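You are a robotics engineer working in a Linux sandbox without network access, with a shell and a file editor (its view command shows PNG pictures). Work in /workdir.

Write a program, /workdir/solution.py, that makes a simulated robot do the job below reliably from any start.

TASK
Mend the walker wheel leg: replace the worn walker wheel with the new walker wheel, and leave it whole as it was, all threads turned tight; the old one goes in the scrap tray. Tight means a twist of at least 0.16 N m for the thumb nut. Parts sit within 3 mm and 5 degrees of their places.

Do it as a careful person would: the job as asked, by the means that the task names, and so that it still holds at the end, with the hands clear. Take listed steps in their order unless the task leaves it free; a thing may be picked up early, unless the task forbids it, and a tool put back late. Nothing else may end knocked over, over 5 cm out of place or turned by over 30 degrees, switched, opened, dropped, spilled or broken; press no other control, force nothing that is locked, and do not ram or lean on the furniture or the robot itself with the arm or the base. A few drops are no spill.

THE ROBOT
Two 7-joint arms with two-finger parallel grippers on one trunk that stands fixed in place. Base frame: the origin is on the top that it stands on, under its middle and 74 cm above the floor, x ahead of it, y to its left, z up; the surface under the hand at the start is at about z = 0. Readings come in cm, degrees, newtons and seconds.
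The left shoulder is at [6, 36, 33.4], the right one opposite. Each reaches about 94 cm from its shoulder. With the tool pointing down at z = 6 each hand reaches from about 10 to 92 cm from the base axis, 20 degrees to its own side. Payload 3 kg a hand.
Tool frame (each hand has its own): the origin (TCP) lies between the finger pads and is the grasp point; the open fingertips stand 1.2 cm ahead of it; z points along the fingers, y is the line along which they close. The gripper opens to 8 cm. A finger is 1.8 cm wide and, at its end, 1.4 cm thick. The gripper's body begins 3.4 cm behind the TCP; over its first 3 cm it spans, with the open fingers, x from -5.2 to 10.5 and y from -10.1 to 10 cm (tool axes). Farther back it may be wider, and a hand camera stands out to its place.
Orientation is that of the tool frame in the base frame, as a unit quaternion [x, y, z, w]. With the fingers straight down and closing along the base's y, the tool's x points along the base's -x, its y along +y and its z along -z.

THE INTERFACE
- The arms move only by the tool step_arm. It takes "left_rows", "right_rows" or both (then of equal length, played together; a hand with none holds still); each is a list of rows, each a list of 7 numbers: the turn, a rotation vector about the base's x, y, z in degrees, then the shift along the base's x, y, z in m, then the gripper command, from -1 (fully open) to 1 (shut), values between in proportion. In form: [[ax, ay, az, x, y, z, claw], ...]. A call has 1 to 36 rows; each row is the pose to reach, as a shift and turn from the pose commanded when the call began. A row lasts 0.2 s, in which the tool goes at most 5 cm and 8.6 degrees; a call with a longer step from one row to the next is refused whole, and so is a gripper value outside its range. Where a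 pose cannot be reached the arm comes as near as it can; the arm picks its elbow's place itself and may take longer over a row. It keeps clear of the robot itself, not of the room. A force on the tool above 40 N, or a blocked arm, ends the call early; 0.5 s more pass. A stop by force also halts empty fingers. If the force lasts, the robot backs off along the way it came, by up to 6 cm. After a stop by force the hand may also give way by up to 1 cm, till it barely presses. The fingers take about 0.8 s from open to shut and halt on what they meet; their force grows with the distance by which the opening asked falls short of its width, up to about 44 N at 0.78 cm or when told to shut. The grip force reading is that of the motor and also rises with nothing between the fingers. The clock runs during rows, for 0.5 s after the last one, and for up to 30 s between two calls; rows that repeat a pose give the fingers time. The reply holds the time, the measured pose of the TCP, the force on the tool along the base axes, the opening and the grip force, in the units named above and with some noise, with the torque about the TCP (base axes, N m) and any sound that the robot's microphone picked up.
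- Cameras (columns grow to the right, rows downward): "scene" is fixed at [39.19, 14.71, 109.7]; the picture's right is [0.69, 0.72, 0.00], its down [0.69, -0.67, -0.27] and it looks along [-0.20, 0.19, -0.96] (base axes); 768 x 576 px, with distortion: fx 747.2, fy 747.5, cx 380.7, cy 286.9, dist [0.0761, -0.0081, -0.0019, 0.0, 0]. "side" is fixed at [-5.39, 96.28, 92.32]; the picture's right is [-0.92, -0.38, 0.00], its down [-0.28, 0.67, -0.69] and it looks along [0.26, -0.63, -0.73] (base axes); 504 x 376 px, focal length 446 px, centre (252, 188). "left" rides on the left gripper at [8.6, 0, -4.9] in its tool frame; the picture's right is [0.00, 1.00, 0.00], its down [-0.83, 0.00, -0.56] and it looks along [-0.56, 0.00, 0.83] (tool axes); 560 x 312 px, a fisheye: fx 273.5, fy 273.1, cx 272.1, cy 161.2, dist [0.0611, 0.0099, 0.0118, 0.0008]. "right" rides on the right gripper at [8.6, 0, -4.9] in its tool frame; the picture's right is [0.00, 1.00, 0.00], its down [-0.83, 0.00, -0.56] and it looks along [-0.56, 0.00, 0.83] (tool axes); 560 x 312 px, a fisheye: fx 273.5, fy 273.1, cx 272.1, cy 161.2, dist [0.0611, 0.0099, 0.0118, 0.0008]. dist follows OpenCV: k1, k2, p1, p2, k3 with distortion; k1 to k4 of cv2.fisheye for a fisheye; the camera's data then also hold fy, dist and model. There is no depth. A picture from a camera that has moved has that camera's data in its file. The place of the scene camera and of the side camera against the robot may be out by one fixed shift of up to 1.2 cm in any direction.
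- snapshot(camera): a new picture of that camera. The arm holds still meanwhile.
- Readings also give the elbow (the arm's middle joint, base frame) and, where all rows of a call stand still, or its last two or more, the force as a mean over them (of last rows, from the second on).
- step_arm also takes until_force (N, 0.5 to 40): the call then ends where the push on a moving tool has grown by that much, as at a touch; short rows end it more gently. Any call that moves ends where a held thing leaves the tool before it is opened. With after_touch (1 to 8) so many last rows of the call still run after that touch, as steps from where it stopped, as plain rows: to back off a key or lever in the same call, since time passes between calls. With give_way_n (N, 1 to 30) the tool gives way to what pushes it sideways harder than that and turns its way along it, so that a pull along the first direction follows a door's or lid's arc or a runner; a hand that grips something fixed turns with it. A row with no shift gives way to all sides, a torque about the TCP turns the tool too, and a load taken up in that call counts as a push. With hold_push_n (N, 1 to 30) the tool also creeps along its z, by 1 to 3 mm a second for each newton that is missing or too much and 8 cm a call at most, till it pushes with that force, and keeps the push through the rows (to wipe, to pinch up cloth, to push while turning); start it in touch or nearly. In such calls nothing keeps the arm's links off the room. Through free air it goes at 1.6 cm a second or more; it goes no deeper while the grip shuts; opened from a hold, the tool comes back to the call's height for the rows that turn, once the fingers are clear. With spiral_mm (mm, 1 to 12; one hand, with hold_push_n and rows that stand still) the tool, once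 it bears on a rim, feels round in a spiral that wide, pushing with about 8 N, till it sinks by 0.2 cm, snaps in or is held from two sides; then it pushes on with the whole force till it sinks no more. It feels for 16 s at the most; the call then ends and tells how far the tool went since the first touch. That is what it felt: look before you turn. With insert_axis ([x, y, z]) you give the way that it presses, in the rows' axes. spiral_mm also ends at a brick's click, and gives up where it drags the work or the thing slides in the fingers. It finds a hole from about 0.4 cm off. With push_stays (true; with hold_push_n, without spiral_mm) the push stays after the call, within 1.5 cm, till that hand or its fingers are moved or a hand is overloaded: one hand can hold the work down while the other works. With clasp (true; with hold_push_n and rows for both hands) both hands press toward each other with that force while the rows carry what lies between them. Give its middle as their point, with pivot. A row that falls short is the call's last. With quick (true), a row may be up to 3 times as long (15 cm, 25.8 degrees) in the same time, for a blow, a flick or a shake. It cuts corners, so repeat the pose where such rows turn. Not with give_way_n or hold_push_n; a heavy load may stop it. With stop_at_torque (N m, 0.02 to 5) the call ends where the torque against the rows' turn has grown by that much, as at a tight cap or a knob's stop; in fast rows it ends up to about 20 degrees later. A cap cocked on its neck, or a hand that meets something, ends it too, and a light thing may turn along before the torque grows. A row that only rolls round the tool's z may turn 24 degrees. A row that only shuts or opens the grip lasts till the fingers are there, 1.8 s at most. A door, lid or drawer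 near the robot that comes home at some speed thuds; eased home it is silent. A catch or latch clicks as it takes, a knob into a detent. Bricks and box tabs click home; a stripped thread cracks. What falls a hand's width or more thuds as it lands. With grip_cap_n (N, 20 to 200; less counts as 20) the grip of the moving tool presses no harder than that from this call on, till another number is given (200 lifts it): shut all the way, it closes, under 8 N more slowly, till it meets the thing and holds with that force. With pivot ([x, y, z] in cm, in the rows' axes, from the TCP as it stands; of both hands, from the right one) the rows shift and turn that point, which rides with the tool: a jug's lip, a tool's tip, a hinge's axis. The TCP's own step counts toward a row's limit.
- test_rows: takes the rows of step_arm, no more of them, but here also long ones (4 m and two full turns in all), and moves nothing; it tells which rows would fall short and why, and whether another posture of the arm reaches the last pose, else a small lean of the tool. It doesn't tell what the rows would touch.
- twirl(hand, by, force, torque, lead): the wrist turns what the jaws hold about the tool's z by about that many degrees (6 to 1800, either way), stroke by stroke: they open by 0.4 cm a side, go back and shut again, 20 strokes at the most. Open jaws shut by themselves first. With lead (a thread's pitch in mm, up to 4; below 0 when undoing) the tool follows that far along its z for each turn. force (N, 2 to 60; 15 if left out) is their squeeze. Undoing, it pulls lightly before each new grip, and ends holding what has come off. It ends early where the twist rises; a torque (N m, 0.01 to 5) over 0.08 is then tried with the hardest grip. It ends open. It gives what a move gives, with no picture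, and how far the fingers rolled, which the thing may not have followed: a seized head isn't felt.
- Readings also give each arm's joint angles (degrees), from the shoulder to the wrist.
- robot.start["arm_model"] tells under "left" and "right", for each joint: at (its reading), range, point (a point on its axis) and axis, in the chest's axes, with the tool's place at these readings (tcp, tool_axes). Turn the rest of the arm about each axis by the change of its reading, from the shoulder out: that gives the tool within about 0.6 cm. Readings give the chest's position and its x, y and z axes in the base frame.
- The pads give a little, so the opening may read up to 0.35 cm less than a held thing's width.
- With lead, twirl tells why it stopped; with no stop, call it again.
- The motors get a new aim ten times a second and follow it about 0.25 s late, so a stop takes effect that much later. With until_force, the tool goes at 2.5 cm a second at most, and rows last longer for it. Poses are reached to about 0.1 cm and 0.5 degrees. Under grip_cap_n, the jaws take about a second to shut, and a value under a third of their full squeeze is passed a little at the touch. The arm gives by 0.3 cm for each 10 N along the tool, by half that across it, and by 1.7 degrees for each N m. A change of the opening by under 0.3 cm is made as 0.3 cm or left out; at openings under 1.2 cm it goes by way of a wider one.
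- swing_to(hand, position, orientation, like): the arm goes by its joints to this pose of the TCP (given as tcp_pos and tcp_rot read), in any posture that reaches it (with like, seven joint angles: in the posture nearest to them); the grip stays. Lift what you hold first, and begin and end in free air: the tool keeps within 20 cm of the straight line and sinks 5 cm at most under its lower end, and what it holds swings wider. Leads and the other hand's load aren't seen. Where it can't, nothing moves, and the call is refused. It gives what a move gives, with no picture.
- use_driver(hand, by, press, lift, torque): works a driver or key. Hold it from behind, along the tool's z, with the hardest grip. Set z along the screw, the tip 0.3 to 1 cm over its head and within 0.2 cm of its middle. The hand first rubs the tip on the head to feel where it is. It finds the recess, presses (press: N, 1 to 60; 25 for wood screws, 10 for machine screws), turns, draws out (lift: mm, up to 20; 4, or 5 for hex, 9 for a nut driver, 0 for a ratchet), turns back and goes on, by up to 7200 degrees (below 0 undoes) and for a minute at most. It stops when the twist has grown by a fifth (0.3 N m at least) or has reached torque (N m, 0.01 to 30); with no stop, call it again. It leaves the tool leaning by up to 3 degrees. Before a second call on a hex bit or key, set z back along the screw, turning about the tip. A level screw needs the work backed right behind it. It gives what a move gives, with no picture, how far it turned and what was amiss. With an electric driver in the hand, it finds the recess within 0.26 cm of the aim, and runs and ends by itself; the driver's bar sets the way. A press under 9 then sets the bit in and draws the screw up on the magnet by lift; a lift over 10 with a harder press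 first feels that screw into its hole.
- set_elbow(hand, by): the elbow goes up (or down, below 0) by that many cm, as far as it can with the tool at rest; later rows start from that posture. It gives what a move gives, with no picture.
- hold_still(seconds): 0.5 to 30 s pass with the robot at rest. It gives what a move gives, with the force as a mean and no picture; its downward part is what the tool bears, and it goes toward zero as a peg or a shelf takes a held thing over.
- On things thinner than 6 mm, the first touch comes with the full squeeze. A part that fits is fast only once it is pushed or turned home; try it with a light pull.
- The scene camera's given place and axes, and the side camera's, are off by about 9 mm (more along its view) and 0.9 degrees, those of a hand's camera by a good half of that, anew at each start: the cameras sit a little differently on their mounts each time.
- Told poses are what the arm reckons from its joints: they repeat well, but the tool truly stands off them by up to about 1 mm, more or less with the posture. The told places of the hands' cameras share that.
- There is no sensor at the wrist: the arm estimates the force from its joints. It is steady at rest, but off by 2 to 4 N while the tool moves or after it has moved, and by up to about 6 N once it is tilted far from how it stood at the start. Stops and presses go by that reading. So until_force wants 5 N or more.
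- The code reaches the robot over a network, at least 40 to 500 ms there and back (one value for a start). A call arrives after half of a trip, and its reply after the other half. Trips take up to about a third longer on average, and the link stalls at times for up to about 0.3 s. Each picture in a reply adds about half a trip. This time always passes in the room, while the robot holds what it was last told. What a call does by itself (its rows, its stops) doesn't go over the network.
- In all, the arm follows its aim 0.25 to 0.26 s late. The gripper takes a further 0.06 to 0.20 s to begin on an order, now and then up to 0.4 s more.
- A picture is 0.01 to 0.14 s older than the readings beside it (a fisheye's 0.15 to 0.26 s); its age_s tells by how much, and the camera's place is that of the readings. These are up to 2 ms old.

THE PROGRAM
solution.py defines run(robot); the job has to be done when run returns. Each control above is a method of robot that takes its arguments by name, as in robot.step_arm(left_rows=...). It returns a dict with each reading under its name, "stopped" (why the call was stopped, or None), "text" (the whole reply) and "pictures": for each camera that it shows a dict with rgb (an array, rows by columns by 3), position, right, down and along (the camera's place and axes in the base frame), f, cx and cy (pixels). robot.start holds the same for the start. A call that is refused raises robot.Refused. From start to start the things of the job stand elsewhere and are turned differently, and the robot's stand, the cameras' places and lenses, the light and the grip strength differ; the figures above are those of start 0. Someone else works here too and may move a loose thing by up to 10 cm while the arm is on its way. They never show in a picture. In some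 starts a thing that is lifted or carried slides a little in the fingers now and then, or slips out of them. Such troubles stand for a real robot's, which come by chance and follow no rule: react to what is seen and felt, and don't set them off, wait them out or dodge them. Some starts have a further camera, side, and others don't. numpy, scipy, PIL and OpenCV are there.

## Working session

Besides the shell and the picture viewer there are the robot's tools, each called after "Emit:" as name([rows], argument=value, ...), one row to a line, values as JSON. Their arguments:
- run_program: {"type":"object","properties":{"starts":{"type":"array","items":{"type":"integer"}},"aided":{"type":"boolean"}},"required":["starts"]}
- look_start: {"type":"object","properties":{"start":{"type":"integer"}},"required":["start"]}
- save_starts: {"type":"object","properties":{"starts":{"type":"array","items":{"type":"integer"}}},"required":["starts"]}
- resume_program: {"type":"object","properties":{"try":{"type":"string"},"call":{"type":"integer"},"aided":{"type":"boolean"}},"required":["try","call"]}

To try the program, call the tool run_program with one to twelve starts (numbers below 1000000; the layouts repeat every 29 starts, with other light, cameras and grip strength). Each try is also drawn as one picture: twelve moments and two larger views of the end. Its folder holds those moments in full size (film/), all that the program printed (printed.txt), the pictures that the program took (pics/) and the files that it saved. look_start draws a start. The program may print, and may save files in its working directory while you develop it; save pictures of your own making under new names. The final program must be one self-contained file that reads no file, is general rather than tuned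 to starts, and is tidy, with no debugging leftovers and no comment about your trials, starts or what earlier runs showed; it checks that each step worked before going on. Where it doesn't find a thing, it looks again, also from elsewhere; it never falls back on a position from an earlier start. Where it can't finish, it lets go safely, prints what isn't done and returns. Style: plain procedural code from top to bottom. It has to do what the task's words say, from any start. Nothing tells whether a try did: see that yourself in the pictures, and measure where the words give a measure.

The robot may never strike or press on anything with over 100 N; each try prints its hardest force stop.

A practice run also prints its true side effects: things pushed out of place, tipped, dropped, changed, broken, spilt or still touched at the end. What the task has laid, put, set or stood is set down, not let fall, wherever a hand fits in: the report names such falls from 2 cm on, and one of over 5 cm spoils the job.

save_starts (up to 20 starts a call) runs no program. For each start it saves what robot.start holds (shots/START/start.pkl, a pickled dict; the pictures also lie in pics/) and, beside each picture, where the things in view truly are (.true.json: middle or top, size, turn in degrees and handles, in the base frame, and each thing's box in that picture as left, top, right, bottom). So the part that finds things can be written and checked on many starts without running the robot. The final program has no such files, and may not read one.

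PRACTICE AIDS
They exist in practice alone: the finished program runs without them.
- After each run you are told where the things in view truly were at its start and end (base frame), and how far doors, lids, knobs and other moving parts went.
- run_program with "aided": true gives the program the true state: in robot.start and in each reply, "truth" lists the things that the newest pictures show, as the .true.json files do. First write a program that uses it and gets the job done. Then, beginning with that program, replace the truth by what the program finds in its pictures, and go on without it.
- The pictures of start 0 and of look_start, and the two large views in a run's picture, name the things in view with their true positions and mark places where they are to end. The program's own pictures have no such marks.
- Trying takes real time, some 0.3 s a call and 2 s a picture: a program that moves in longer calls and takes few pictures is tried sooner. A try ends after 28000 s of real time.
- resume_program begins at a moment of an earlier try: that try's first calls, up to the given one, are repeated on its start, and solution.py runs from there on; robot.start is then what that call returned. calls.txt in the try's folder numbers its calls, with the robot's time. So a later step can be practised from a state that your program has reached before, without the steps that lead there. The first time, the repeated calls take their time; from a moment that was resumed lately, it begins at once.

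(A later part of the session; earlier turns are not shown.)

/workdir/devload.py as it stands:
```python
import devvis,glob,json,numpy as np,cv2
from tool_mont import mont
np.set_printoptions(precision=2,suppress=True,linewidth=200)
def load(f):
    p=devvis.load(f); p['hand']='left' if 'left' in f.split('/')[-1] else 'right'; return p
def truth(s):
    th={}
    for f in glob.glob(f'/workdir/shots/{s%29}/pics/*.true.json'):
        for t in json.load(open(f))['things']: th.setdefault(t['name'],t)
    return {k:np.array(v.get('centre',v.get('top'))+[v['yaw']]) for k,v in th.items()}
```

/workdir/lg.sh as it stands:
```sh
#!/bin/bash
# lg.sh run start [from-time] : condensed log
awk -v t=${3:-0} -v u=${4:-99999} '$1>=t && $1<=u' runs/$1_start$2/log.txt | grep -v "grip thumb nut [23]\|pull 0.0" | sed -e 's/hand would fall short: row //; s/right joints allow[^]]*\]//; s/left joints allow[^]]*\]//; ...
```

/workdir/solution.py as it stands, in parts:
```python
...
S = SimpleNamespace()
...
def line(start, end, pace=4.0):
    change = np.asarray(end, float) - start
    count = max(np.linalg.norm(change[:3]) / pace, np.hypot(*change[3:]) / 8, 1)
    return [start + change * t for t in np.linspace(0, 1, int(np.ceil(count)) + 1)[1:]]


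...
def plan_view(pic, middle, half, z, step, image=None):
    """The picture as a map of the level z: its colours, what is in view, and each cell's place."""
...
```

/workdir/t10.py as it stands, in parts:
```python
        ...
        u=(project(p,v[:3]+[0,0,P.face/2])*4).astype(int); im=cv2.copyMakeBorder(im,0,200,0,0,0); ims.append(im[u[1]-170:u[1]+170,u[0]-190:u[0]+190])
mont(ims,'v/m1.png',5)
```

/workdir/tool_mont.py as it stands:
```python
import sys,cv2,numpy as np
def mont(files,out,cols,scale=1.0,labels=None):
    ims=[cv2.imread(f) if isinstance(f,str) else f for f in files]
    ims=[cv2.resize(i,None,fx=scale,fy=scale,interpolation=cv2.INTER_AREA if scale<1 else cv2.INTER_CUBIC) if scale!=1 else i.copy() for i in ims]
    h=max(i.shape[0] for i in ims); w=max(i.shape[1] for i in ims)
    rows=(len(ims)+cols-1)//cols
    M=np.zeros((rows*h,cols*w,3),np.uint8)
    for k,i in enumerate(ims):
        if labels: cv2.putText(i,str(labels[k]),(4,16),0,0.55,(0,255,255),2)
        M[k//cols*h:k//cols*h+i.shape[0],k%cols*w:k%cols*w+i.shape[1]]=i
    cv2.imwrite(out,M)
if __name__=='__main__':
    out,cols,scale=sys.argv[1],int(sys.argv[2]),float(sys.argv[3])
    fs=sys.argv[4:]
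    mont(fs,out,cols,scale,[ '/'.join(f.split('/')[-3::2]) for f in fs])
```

```bash
cd /workdir && echo == 0; ./lg.sh 022 0 | tail -8; echo == 3; ./lg.sh 022 3 290 | grep -v TEST;  ./lg.sh 022 3 290 | grep TEST | awk 'NR%60==1'; echo == 23; ./lg.sh 022 23 | grep -v TEST | grep "STOP\|SLIP\|new wheel\|held wheel\|seat\|caught\|spiral" | head -24; echo == 60; ./lg.sh 022 60 | grep -B2 -A1 "STOP.*limit\|SLIP"; echo == 63; ./lg.sh 022 63 | grep -B1 -A1 "STOP.*limit\|SLIP"; ./lg.sh 022 63 290 | head -8;  echo == 65;  ./lg.sh 022 65 300 | head -8
```

```text
== 0
 27 TEST 9 (row 4: the other arm; 0.6 cm an NCP [ 28.34 39.21 20.65 166.29 0. ]
 34 mount right [ 0.22 0.2 -0.65 -0.26 -0.11 -0.25 30.96 39.07] 0.18 [0.88 0.81 0.86 0.89 0.89]
 34 wheel new wheel 0.25 [29.56 46.87 2.25]
 34 wheel new wheel 0.94 [ 4.16 16.47 2.25]
 34 wheel new wheel 0.24 [27.56 56.27 2.25]
 34 tray 0.95 [25.76 19.07 2.75]
 34 TEST 16 (row 15: the other arm; 2.7 cm a NCP [ 30.96 39.07 17. 116.62 0. ]
 34 TROUBLE the right arm finds no clear way
== 3
 294 wheel new wheel 0.51 [ 3.73 17.56 2.25]
 294 fit new wheel [ 3.72 17.45 2.25 0.29 -0.31] right [ 11.73 17.56 12.75 287.43 34. ] [ 3.73 17.56 3.75 287.43 34. ]
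 298 grip new wheel 2.96 [ 3.75 17.41 3.74]
 307 held wheel 0.55 [ 0.09 0.11 0.03 -0.54 -0.43]
 319 seat [31.14 19.02 6.48]
 323 mounted [31.06 19.05 8.77 -0.07 -0.27]
 428 part spacer 0.89 [51.24 -2.98 0. ]
 428 fit spacer [51.24 -2.93 0. 0. 0. ] 0.81 0.12 [ 51.13 -2.97 1.37 216.21 15. ]
 438 ref spacer 1.43 [0.07 0.07 0.06] 0.57 [0.02 1.47 1.64]
 439 grip spacer 1.89 [51.22 -2.87 1.69]
 488 parked spacer [23.14 5.01 1.74] 172.5
 492 part spacer 0.94 [23.05 5.12 0. ]
 492 fit spacer [23.06 5.08 0. 0. 0. ] 0.81 0.1 [ 23.14 5.01 1.2 187.33 0. ]
 502 ref spacer 1.25 [ 0. 0.01 -0.09] 0.62 [-0.05 1.48 1.62]
 503 grip spacer 1.78 [23.01 5.08 1.52]
 504 STOP out of reach ['right hand out of reach, approached as far as the arm can: row 2 (row 2: joint 3, 5, 6 at its end (1 is at the shoulder); 0.6 cm and 0.0 d)', ""]
 504 TROUBLE the right arm finds no clear way
 513 STOP out of reach ['right hand out of reach, approached as far as the arm can: row 2 (row 2: joint 3, 5, 6 at its end (1 is at the shoulder); 0.6 cm and 0.0 d)', ""]
 323 TEST 20 (row 8: joint 5, 6 at its end (1 is at the shoulder); short AP [ 47.15 -3.4 7.5 186.21 0. ]
 323 TEST 24 (row 6: joint 5, 6 at its end (1 is at the shoulder); short AP [ 47.18 -2.36 7.5 171.21 0. ]
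 323 TEST 32 (row 4: joint 5, 6 at its end (1 is at the shoulder); short AP [ 49.68 0.76 7.5 111.21 0. ]
 323 TEST 36 (row 8: joint 5, 6 at its end (1 is at the shoulder); short AP [54.86 -1.52 7.5 21.21 0. ]
 323 TEST 21 (row 3: joint 5, 6 at its end (1 is at the shoulder); short AP [ 48.62 -6.09 7.5 231.21 0. ]
 323 TEST 36 (row 2: joint 5, 6 at its end (1 is at the shoulder); short AP [52.12 -2.86 7.5 6.21 15. ]
 323 TEST 23 (row 9: joint 5, 6 at its end (1 is at the shoulder); short AP [ 50.14 -3.08 7.5 186.21 15. ]
 323 TEST 32 (row 3: joint 5, 6 at its end (1 is at the shoulder); short AP [ 50.54 -2.16 7.5 126.21 15. ]
 441 TEST 10 (row 4: joint 5, 6 at its end (1 is at the shoulder); short AP [ 53.13 -1.04 7.5 186.58 15. ]
 441 TEST 35 (row 4: joint 5, 6 at its end (1 is at the shoulder); short AP [51.13 -5.04 7.5 4.47 15. ]
 441 TEST 36 (row 12: joint 5, 6 at its end (1 is at the shoulder); short AP [11.13 10.96 7.5 23.78 15. ]
== 23
 26 wheel new wheel 0.25 [50.01 30.91 2.25]
 26 wheel new wheel 0.93 [ 11.01 -21.29 2.25]
 26 wheel new wheel 0.24 [36.41 10.51 2.25]
 37 STOP None ["", 'heard: pop'] [35.99 -1.1 16.6 ] 1.72
 162 STOP stopped in row 11 (right hand): the held thing left the tool; [""] [ 45.08 -14.28 10.83] 0.0
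 162 SLIP thumb nut [ 45.08 -14.28 10.83]
 222 STOP stopped in row 13 (right hand): the arm was blocked (hand on something outside); ["", 'the right wrist leant on something, up to 25 N', 'stops so far: 1'] [ 59.
 223 STOP stopped in row 2 (right hand): the force on the tool passed its limit at 40 N ; ["", 'the right wrist leant on something, up to 76 N', 'hardest press of base, t
 314 held wheel 0.56 [ 0.17 -0.1 -0.01 0.16 0.48]
 358 wheel new wheel 0.49 [ 11.21 -21.09 2.25]
 358 fit new wheel [ 11.19 -21.13 2.2 0.09 -0.21] left [ 19.01 -21.29 12.75 -240.02 34. ] [ 11.01 -21.29 3.75 -240.02 34. ]
 362 grip new wheel 2.94 [ 11.16 -21.12 3.73]
 370 held wheel 0.5 [-0.1 -0.02 -0.22 13.56 25.51]
 377 held wheel 0.54 [ 0.13 -0.22 -0.47 -22.94 -15.58]
 390 wheel new wheel 0.68 [13.21 -6.09 2.25]
 390 fit new wheel [13.26 -6.01 2.39 -0.23 0.54] left [ 14.01 -7.09 12.75 -54.49 34. ] [ 14.01 -7.09 3.75 -54.49 34. ]
 395 wheel new wheel 0.43 [13.26 -6.01 2.39]
 395 fit new wheel None left [ 13.26 -6.01 12.89 -55.21 42. ] [ 13.26 -6.01 3.89 -55.21 42. ]
 399 wheel new wheel 0.94 [13.06 -6.01 2.65]
 399 search new wheel [13.26 -6.01 0. ] [13.06 -6.01 0.4 ]
 403 wheel new wheel 0.41 [13.26 -6.01 2.65]
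 403 fit new wheel None left [ 13.06 -6.01 13.15 -35.48 42. ] [ 13.06 -6.01 4.15 -35.48 42. ]
 407 wheel new wheel 0.94 [13.06 -6.01 2.65]
 407 search new wheel [13.06 -6.01 0. ] [13.06 -6.01 0.4 ]
== 60
 293 part spacer 0.92 [40.15 1.94 0. ]
 293 fit spacer [40.14 1.92 0. 0. 0. ] 0.9 0.08 [40.06 1.94 1.2 93.08 0. ]
 294 STOP stopped in row 4 (right hand): the force on the tool passed its limit at 40 N ; ["", 'stops so far: 1, the hardest at 40 N'] [39.98 3.88 5.32] 3.53
 295 STOP stopped in row 2 (right hand): the force on the tool passed its limit at 40 N ; ["", 'stops so far: 2, the hardest at 40 N'] [40.12 3.59 4.86] 3.53
 297 STOP stopped in row 4 (right hand): the force on the tool passed its limit at 48 N ; ["", 'stops so far: 3, the hardest at 48 N'] [40.1 3.27 3.72] 3.53
 305 ref spacer 1.2 [-0.02 -0.11 -0.03] 0.46 [0.02 1.47 1.5 ]
== 63
 180 grip washer 2.65 [35.91 4.03 12.33]
 194 STOP stopped in row 9 (right hand): the force on the tool passed its limit at 40 N ; ["", 'stops so far: 1, the hardest at 40 N'] [13.93 5.99 1.24] 2.65
 196 parked washer [13.93 6.01 1.24] 79.13
 292 wheel new wheel 0.93 [ 20.35 -20.17 2.65]
 292 search new wheel [ 20.35 -20.17 0. ] [ 20.35 -20.17 0.4 ]
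 298 wheel new wheel 0.34 [ 20.35 -20.17 2.65]
 298 fit new wheel None right [ 28.35 -20.17 13.15 52.89 42. ] [ 20.35 -20.17 4.15 52.89 42. ]
 302 wheel new wheel 0.94 [ 20.35 -20.17 2.25]
 302 search new wheel [ 20.35 -20.17 0. ] [ 20.35 -20.17 0. ]
 307 wheel new wheel 0.37 [ 20.35 -20.17 2.25]
 307 fit new wheel None right [ 28.35 -20.17 12.75 52.89 42. ] [ 20.35 -20.17 3.75 52.89 42. ]
== 65
 304 wheel new wheel 0.35 [ 15.68 -10.66 2.65]
 304 fit new wheel None right [ 23.68 -10.86 13.15 53.97 42. ] [ 15.68 -10.86 4.15 53.97 42. ]
 308 wheel new wheel 0.94 [ 15.68 -10.86 2.25]
 308 search new wheel [ 15.68 -10.86 0. ] [ 15.68 -10.86 0. ]
 313 wheel new wheel 0.4 [ 15.68 -10.86 2.25]
 313 fit new wheel None right [ 23.68 -10.86 12.75 53.97 42. ] [ 15.68 -10.86 3.75 53.97 42. ]
 317 wheel new wheel 0.9 [ 15.48 -10.66 2.65]
 317 search new wheel [ 15.68 -10.86 0. ] [ 15.48 -10.66 0.4 ]
```

```bash
cd /workdir && W=330 ./lg.sh 022 23 160 250 | grep -v TEST | cut -c1-330; ls runs/022_start23/film; grep -c . runs/022_start23/calls.txt; ls runs/022_start23/pics | grep png | tr '\n' ' '
```

```text
 162 STOP stopped in row 11 (right hand): the held thing left the tool; [""] [ 45.08 -14.28 10.83] 0.0
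 162 SLIP thumb nut [ 45.08 -14.28 10.83]
 173 grip thumb nut 0.73 [36.01 -1.1 13.61]
 179 part thumb nut 0.33 [39.18 -4.42 0. ]
 179 search thumb nut [ 45.08 -14.28 0. ] None
 182 part thumb nut 0.43 [45.7 -0.15 0. ]
 182 search thumb nut [ 45.08 -14.28 0. ] None
 192 part thumb nut 0.24 [ 48.82 -24.4 0. ]
 192 search thumb nut [ 60.08 -14.28 0. ] None
 206 part thumb nut 0.52 [44.96 -0.22 0. ]
 206 search thumb nut [49.72 -0.01 0. ] None
 210 part thumb nut 0.35 [36.02 -3.86 0. ]
 210 search thumb nut [32.94 -5.46 0. ] None
 216 part thumb nut 0.22 [ 47.22 -19.23 0. ]
 216 search thumb nut [ 32.94 -23.1 0. ] None
 218 part thumb nut 0.27 [ 62.55 -21.24 0. ]
 218 search thumb nut [ 49.72 -28.55 0. ] None
 222 STOP stopped in row 13 (right hand): the arm was blocked (hand on something outside); ["", 'the right wrist leant on something, up to 25 N', 'stops so far: 1'] [ 59.97 -38.15 13.89] 8.01
 223 STOP stopped in row 2 (right hand): the force on the tool passed its limit at 40 N ; ["", 'the right wrist leant on something, up to 76 N', 'hardest press of base, trunk or arm so far: 71 N', 'stops so far: 2, the hardest at 40 N'] [ 59.48 -38.21 14.59] 8.01
 229 part thumb nut 0.36 [23.83 18.16 0. ]
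 229 search thumb nut [22.45 8.35 0. ] None
 232 part thumb nut 0.77 [ 11.04 -21.99 0. ]
 232 search thumb nut [ 13.08 -14.28 0. ] [ 11.04 -21.99 0. ]
 241 grip washer 2.68 [36.01 -1.1 12.31]
00_0s.png
01_26s.png
02_49s.png
03_73s.png
04_94s.png
05_118s.png
06_157s.png
07_202s.png
08_257s.png
09_321s.png
10_399s.png
11_469s.png
321
000_left.png 000_right.png 000_scene.png 000_side.png 004_right.png 006_right.png 008_right.png 012_right.png 015_right.png 019_right.png 022_right.png 026_right.png 140_right.png 143_right.png 148_right.png 153_right.png 156_right.png 160_right.png 163_right.png 171_right.png 174_right.png 210_right.png 214_right.png 224_right.png 231_right.png 239_left.png 242_left.png 245_left.png 248_left.png 251_left.png 255_left.png 265_left.png 268_left.png 278_left.png 283_left.png 288_left.png 292_left.png 296_left.png 300_left.png 304_left.png 308_left.png 313_left.png 317_left.png 321_left.png 325_left.png 329_left.png 333_left.png 338_left.png 342_left.png 346_left.png 350_left.png 354_left.png 358_left.png 362_left.png 
```

View /workdir/runs/022_start23/film.png

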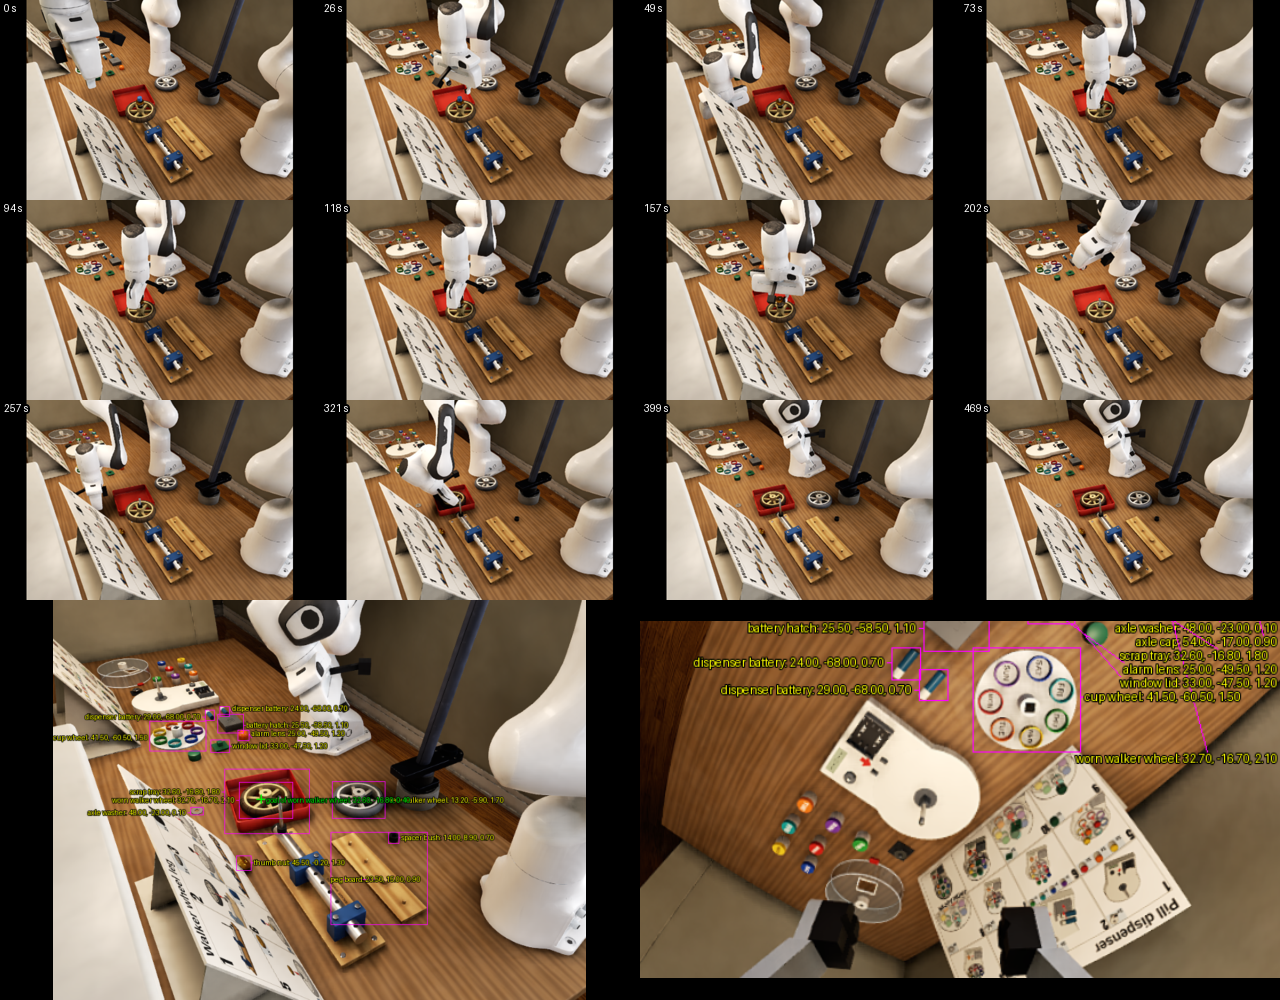

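```bash
cd /workdir && cat > t13.py <<'E'
from devload import *
import solution as M
M.S.mount={'right':np.zeros(6),'left':np.zeros(6)}
ims=[]
for f,ax in (('runs/022_start23/pics/004_right.png',(36,-1)),('runs/022_start23/pics/163_right.png',(36,-1)),('runs/022_start3/pics/004_right.png',(31,19)),('runs/022_start60/pics/004_right.png',(36,14))):
    p=load(f); v,seen,g=M.plan_view(p,np.array(ax)+[10,-15],55,0,0.25)
    v=(v*seen[...,None]).astype(np.uint8)[...,::-1].copy()
    for x in range(-40,61,10):
        c=int((x-10+55)/.25); cv2.line(v,(c,0),(c,12),(0,255,255),1); cv2.putText(v,str(x),(c-8,24),0,.35,(0,255,255))
    for y in range(-70,41,10):
        c=int((y+15+55)/.25); cv2.line(v,(0,c),(12,c),(0,255,255),1); cv2.putText(v,str(y),(14,c+4),0,.35,(0,255,255))
    ims.append(v)
mont(ims,'v/m1.png',4,0.8)
E
python3 t13.py; python3 - <<'E'
import sys; sys.path.insert(0,'/workdir')
from tool_mont import mont
d='/workdir/runs/022_start23/pics/'
mont([d+f for f in ('148_right.png','153_right.png','255_left.png','265_left.png','268_left.png','283_left.png')],'/workdir/v/m2.png',3,0.8)
E
```

```text
Traceback (most recent call last):
  File "/workdir/t13.py", line 6, in <module>
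    p=load(f); v,seen,g=M.plan_view(p,np.array(ax)+[10,-15],55,0,0.25)
  File "/workdir/devload.py", line 5, in load
    p=devvis.load(f); p['hand']='left' if 'left' in f.split('/')[-1] else 'right'; return p
  File "/workdir/devvis.py", line 6, in load
    d=json.load(open(png[:-4]+'.json'))
                ~~~~^^^^^^^^^^^^^^^^^^
FileNotFoundError: [Errno 2] No such file or directory: 'runs/022_start3/pics/004_right.json'
```

View /workdir/v/m1.png

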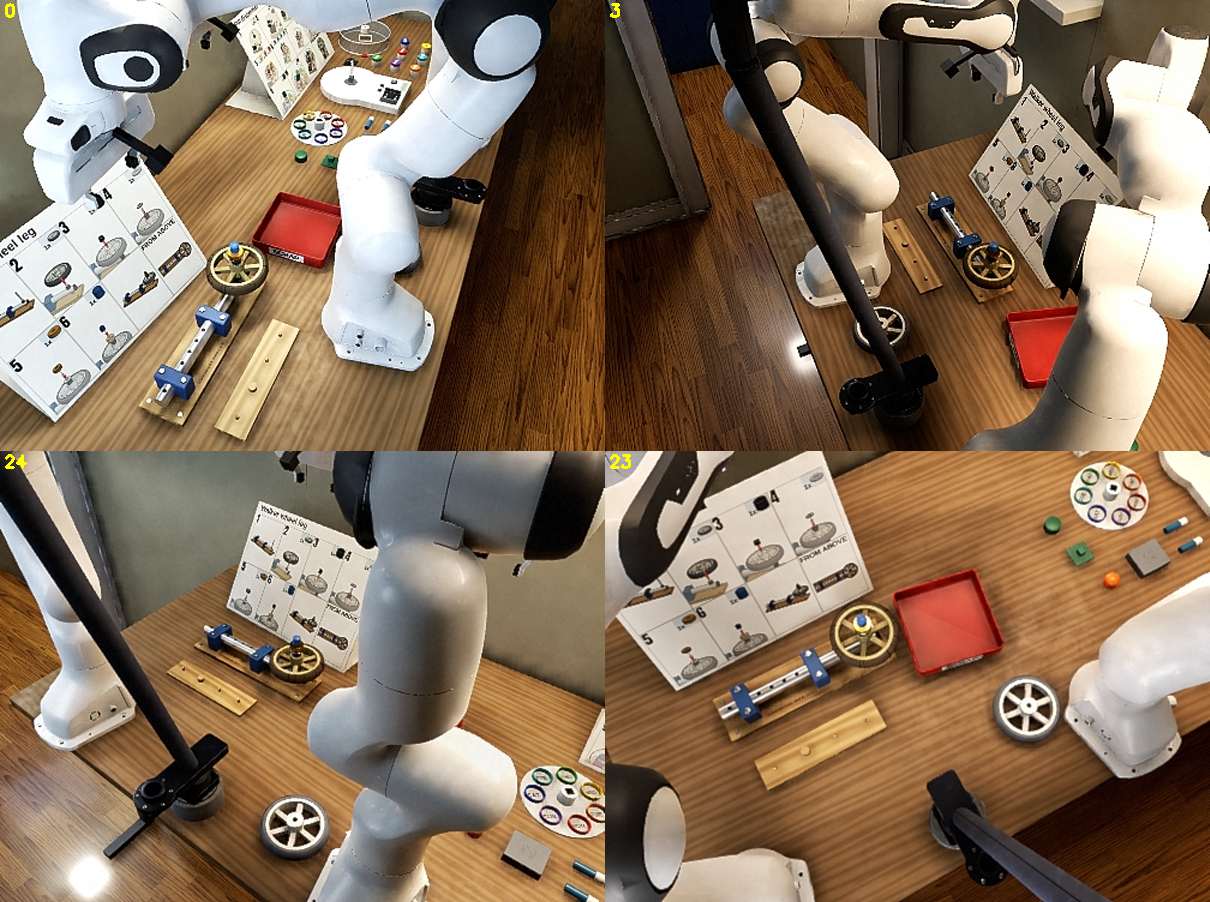

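View /workdir/v/m2.png

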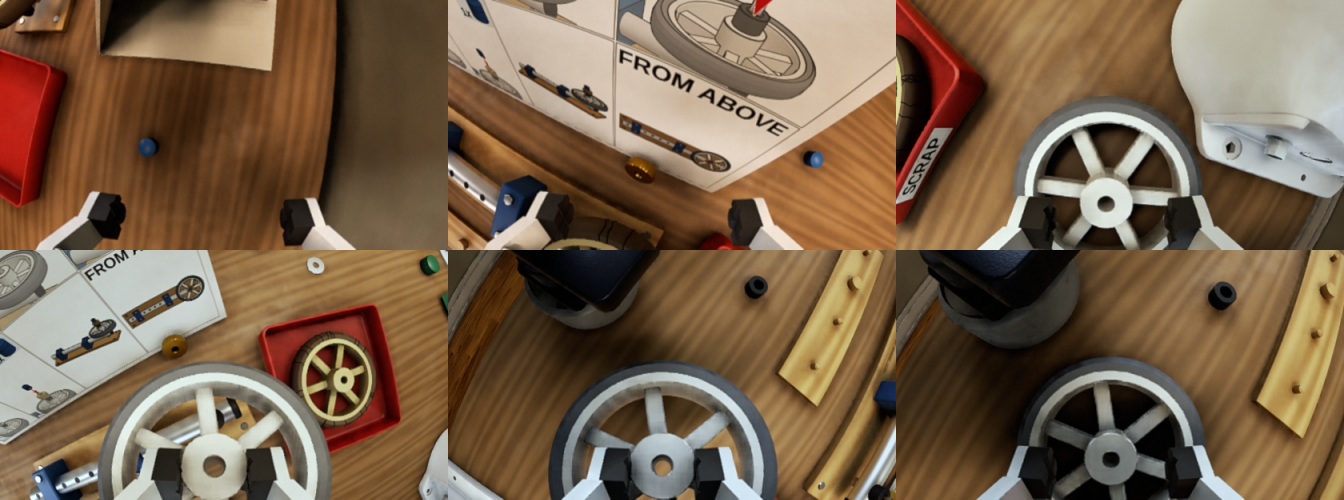

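```bash
cd /workdir && sed -i "s#'runs/022_start3/pics/004_right.png'#sorted(glob.glob('runs/022_start3/pics/*right.png'))[1]#; s#'runs/022_start60/pics/004_right.png'#sorted(glob.glob('runs/022_start60/pics/*right.png'))[1]#; s#pics/163_right#pics/148_right#" t13.py && python3 t13.py; sed -n 163,170p runs/022_start23/calls.txt
```

```text
163 268.8 s step_arm
164 271.8 s step_arm
165 272.9 s test_rows
166 277.6 s step_arm
167 278.9 s step_arm
168 280.9 s step_arm
169 283.4 s step_arm
170 284.9 s step_arm
```

View /workdir/v/m1.png

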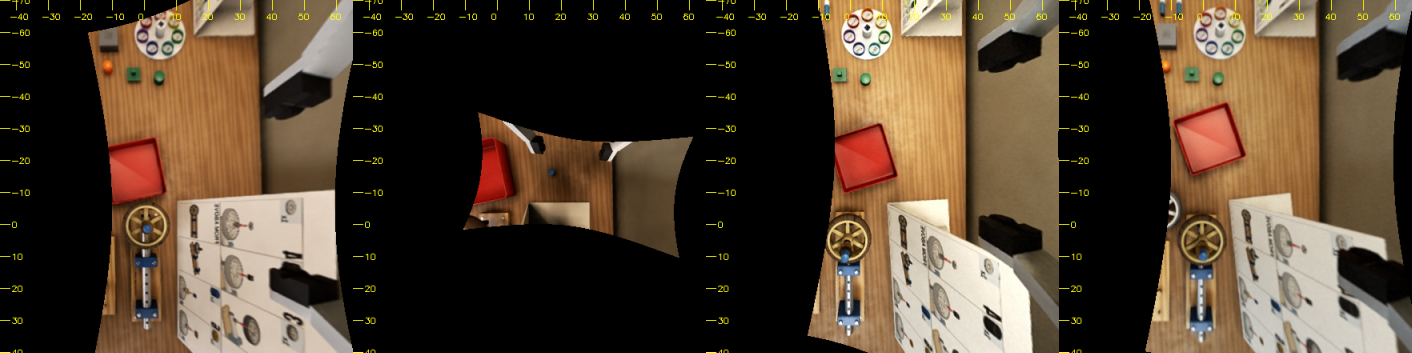

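```bash
cd /workdir && cat build.sh && wc -l p*.py && cat p1_core.py p0_const.py pdev.py
```

```text
#!/bin/bash
cd /workdir; cat p1_core.py p0_const.py pdev.py p2_eyes.py p3_shapes.py $(ls p4_*.py 2>/dev/null) p5_plan.py p6_job.py > solution.py; python3 -m py_compile solution.py && (python3 -m pyflakes solution.py 2>/dev/null; wc -l solution.py)
   26 p0_const.py
  172 p1_core.py
  172 p2_eyes.py
   94 p3_shapes.py
   48 p4_parts.py
  182 p5_plan.py
  701 p6_job.py
    6 pdev.py
 1401 total
"""Replace the worn wheel of the walker leg with the new one.

Lengths are in cm, angles in degrees. A pose is [x, y, z, yaw, tilt]: the hand camera
faces along yaw, and tilt leans the hand's body that way.
"""
from contextlib import suppress
from itertools import islice, product
from types import SimpleNamespace

import cv2
import numpy as np
from scipy.ndimage import gaussian_filter1d, map_coordinates
from scipy.optimize import least_squares
from scipy.spatial.transform import Rotation

HANDS = ("right", "left")
SIDE = {"right": -1, "left": 1}
DOWN = Rotation.from_quat([0, 1, 0, 0])
TIP = 1.2                    # the fingertips, ahead of the TCP

S = SimpleNamespace()


class Trouble(Exception):
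    """A step that cannot be finished."""


class Slipped(Exception):
    """The held thing has left the fingers."""


# ---------------------------------------------------------------- arms

def turn(yaw, tilt=0.0):
    return Rotation.from_euler("ZY", [yaw, tilt], degrees=True) * DOWN


def heading(angle):
    return np.array([np.cos(np.radians(angle)), np.sin(np.radians(angle))])


def wrap(angle, middle=0.0):
    return (angle - middle + 180) % 360 - 180 + middle


def polar(hand, xy):
    """Distance and bearing of a place from the hand's shoulder."""
    d = np.asarray(xy[:2]) - S.arm[hand]["point"][0][:2]
    return np.hypot(*d), wrap(np.degrees(np.arctan2(d[1], d[0])), -45 * SIDE[hand])


def easy_yaw(hand, xy):
    """The yaw at which the last joint is in the middle of its range."""
    return polar(hand, xy)[1] - 45 * SIDE[hand]


def tool_of(hand, joints):
    """The tool's place and axes, the Jacobian and the joints' places at these angles (radians)."""
    arm = S.arm[hand]
    axes, shift = np.eye(3), np.zeros(3)
    lines, points = [], []
    for axis, point, angle in zip(arm["axis"], arm["point"], joints - arm["at"]):
        lines.append(axes @ axis)
        points.append(axes @ point + shift)
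        step = cv2.Rodrigues(lines[-1] * angle)[0]
        axes, shift = step @ axes, step @ (shift - points[-1]) + points[-1]
    tcp = axes @ arm["tcp"] + shift
    jacobian = np.vstack([np.cross(lines, tcp - np.array(points)).T, 30 * np.array(lines).T])
    return tcp, axes @ arm["tool_axes"].T, jacobian, points


def posture(hand, pose, wrist=35):
    """The joints' places for a pose with the elbow up, and how far they keep from their ends."""
    reach, bearing = polar(hand, pose)
    joints = np.radians([-SIDE[hand] * bearing, reach - 40, 0, 190 - 1.2 * reach, 0, wrist,
                         SIDE[hand] * (pose[3] - bearing)])
    goal, margin = turn(*pose[3:]).as_matrix(), -99.0
    free = [0, 1, 3, 4, 5, 6]
    for _ in range(25):
        tcp, axes, jacobian, points = tool_of(hand, joints)
        error = np.r_[pose[:3] - tcp, 30 * cv2.Rodrigues(goal @ axes.T)[0].ravel()]
        if np.linalg.norm(error) < 0.2:
            joints = np.degrees(joints)
            low, high = S.arm[hand]["range"].T
            margin = min((joints - low).min(), (high - joints).min(), joints[3] - 35)
            break
        j = jacobian[:, free]
        step = np.linalg.solve(j.T @ j + np.eye(6), j.T @ error)
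        joints[free] += step / max(1, 2 * abs(step).max())
    if margin < 0 and wrist > 0 and pose[4] > 0:
        return max((points, margin), posture(hand, pose, -30), key=lambda found: found[1])
    return points, margin


def reading(hand, name):
    return np.array(S.reply[f"{hand}_{name}"], float)


def tcp(hand):
    return reading(hand, "tcp_pos")


def adopt(hand):
    """Take the measured pose for the commanded one."""
    S.turned[hand] = Rotation.from_quat(reading(hand, "tcp_rot"))
    yaw, tilt, _ = (S.turned[hand] * DOWN.inv()).as_euler("ZYX", degrees=True)
    S.pose[hand] = np.r_[tcp(hand), wrap(yaw, easy_yaw(hand, tcp(hand))), tilt]


def rows_for(hand, poses, widths):
    rows, last = [], np.zeros(3)
    for pose, width in zip(poses, widths):
        twist = (turn(*pose[3:]) * S.turned[hand].inv()).as_rotvec(degrees=True)
        other_way = twist * (1 - 360 / max(np.linalg.norm(twist), 1e-9))
        last = min(twist, other_way, key=lambda vector: np.linalg.norm(vector - last))
        rows.append([*map(float, last), *map(float, (pose[:3] - S.pose[hand][:3]) / 100), float(1 - width / 4)])
    return rows


def play(hand, poses, width=None, **options):
    """Run through the poses, one a row. Returns why the arm stopped early, or None."""
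    if width is not None:
        S.width[hand] = width
    for first in range(0, len(poses), 36):
        part = poses[first:first + 36]
        S.reply = S.robot.step_arm(**{f"{hand}_rows": rows_for(hand, part, [S.width[hand]] * 36)}, **options)
        S.pose[hand], S.turned[hand] = np.array(part[-1], float), turn(*part[-1][3:])
        stopped = S.reply["stopped"] or ("out of reach" if "out of reach" in S.reply["text"] else None)
        if stopped or np.linalg.norm(tcp(hand) - S.pose[hand][:3]) > 0.5:
            adopt(hand)
        if stopped and "as much as was asked" not in stopped or "heard" in S.reply["text"]:
            log("STOP", stopped, [l for l in S.reply["text"].split("\n") if not l.startswith(("left_", "right_", "chest", "clock", "stopped"))], tcp(hand), reading(hand, "gripper_width"))
        if S.held and reading(hand, "gripper_width") < S.held_width - 0.6:
            log("SLIP", S.held, tcp(hand))
            S.place[S.held], S.held = tcp(hand) * [1, 1, 0], None
            raise Slipped
        if stopped:
            return stopped
    return None


def line(start, end, pace=4.0):
    change = np.asarray(end, float) - start
    count = max(np.linalg.norm(change[:3]) / pace, np.hypot(*change[3:]) / 8, 1)
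    return [start + change * t for t in np.linspace(0, 1, int(np.ceil(count)) + 1)[1:]]


def arc(hand, start, end):
    """Poses from start to end that swing round the shoulder instead of cutting past it."""
    (r0, a0), (r1, a1) = polar(hand, start), polar(hand, end)
    length = np.linalg.norm([r1 - r0, np.radians(a1 - a0) * max(r0, r1), end[2] - start[2]])
    count = max(length / 4.5, np.hypot(*(end - start)[3:]) / 8, 1)
    poses = []
    for t in np.linspace(0, 1, int(np.ceil(count)) + 1)[1:]:
        poses.append(start + (end - start) * t)
        poses[-1][:2] = S.arm[hand]["point"][0][:2] + (r0 + (r1 - r0) * t) * heading(a0 + (a1 - a0) * t)
    return poses


def begin(robot):
    vars(S).clear()
    S.robot, S.reply = robot, robot.start
    S.arm, S.pose, S.turned, S.width, S.resting = {}, {}, {}, {}, {}
    S.mount = {hand: np.zeros(6) for hand in HANDS}
    S.held, S.place, S.calibrated = None, {}, set()
    chest = np.array(robot.start["chest position"])
    for hand in HANDS:
        arm = {key: np.array(value, float) for key, value in robot.start["arm_model"][hand].items()}
        arm["axis"] /= np.linalg.norm(arm["axis"], axis=1)[:, None]
        S.arm[hand] = dict(arm, at=np.radians(arm["at"]), point=arm["point"] + chest, tcp=arm["tcp"] + chest)
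        S.width[hand] = 8.0
        adopt(hand)

# The wheel: radii, and heights over its underside.
TYRE, RIM_OUT, RIM_IN, RIM_TOP, HUB_TOP = 6.25, 5.16, 4.6, 2.25, 3.4
HUB_GRIP, WHEEL_TILTS = 3.75, (34, 42)   # the hand leans so that the axle passes its palm
# The jig: heights over the table, and the clamps' distances from the axle.
WHEEL_SEAT, AXLE_TOP, CLAMP_TOP, CLAMPS = 6.4, 14.2, 6.5, (10.1, 24.2)
TRAY_HALF, TRAY_TOP, TRAY_FLOOR = 8.5, 3.5, 0.4
LEAFLET = (21, 9.65, -5.5, 26.5)     # half length, half depth, its ridge's offset and height
# The small parts from the top of the axle down. foot and face are the heights of the edges of
# the round side, seat that of the underside on the axle, tips that of the fingertips in a grip.
PARTS = {
    "axle cap": SimpleNamespace(colour="blue", radius=0.88, hole=0, foot=0, face=1.45, seat=13.2, tips=0.2),
    "thumb nut": SimpleNamespace(colour="brass", radius=1.5, hole=0.45, foot=0.35, face=1.38, seat=11.5, tips=0.15),
    "washer": SimpleNamespace(colour="steel", radius=1.35, hole=0.45, foot=0, face=0.25, seat=11.2, tips=-0.1),
    "spacer": SimpleNamespace(colour="black", radius=0.96, hole=0.52, foot=0, face=1.4, seat=9.8, tips=0.3),
}
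PITCH, THREAD_TOP = 0.125, 12.28     # the nut leaves its thread with its underside at THREAD_TOP
STROKE, TORQUE = 270, 0.28
WHEELS = WORN, NEW = "worn wheel", "new wheel"
# The hand as balls (x, y, z, radius) in the tool's axes: body, camera and wrist.
HAND_BALLS = ([(x, y, z, r) for y in (-7.6, -4, 0, 4, 7.6) for x, z, r in ((0, -5.9, 2.5), (0, -9, 2.8))]
              + [(-3, 0, -5.8, 2.2), (8.3, -1, -5.6, 2.2), (8.3, 1, -5.6, 2.2), (5, 0, -9, 2.5)]
              + [(0, 0, -15, 5.5), (0, 0, -21, 6), (0, 0, -26, 5.5)])
LEAST_GAP, LEAST_MARGIN = 0.4, -6
CAMERA, SIGHT = np.array([8.6, 0, -4.9]), np.array([-0.56, 0, 0.83])
SURVEY = ([42, -6, 40, 0, 12], [26, -4, 38, 0, 34], [28, 20, 38, 30, 17], [36, -20, 38, 0, 17])


def log(*a):
    np.set_printoptions(precision=2, suppress=True, linewidth=200)
    with open("log.txt", "a") as f:
        print("%4.0f" % S.reply["clock"], *[round(float(x), 2) if isinstance(x, (float, np.floating)) else x for x in a], file=f)
```

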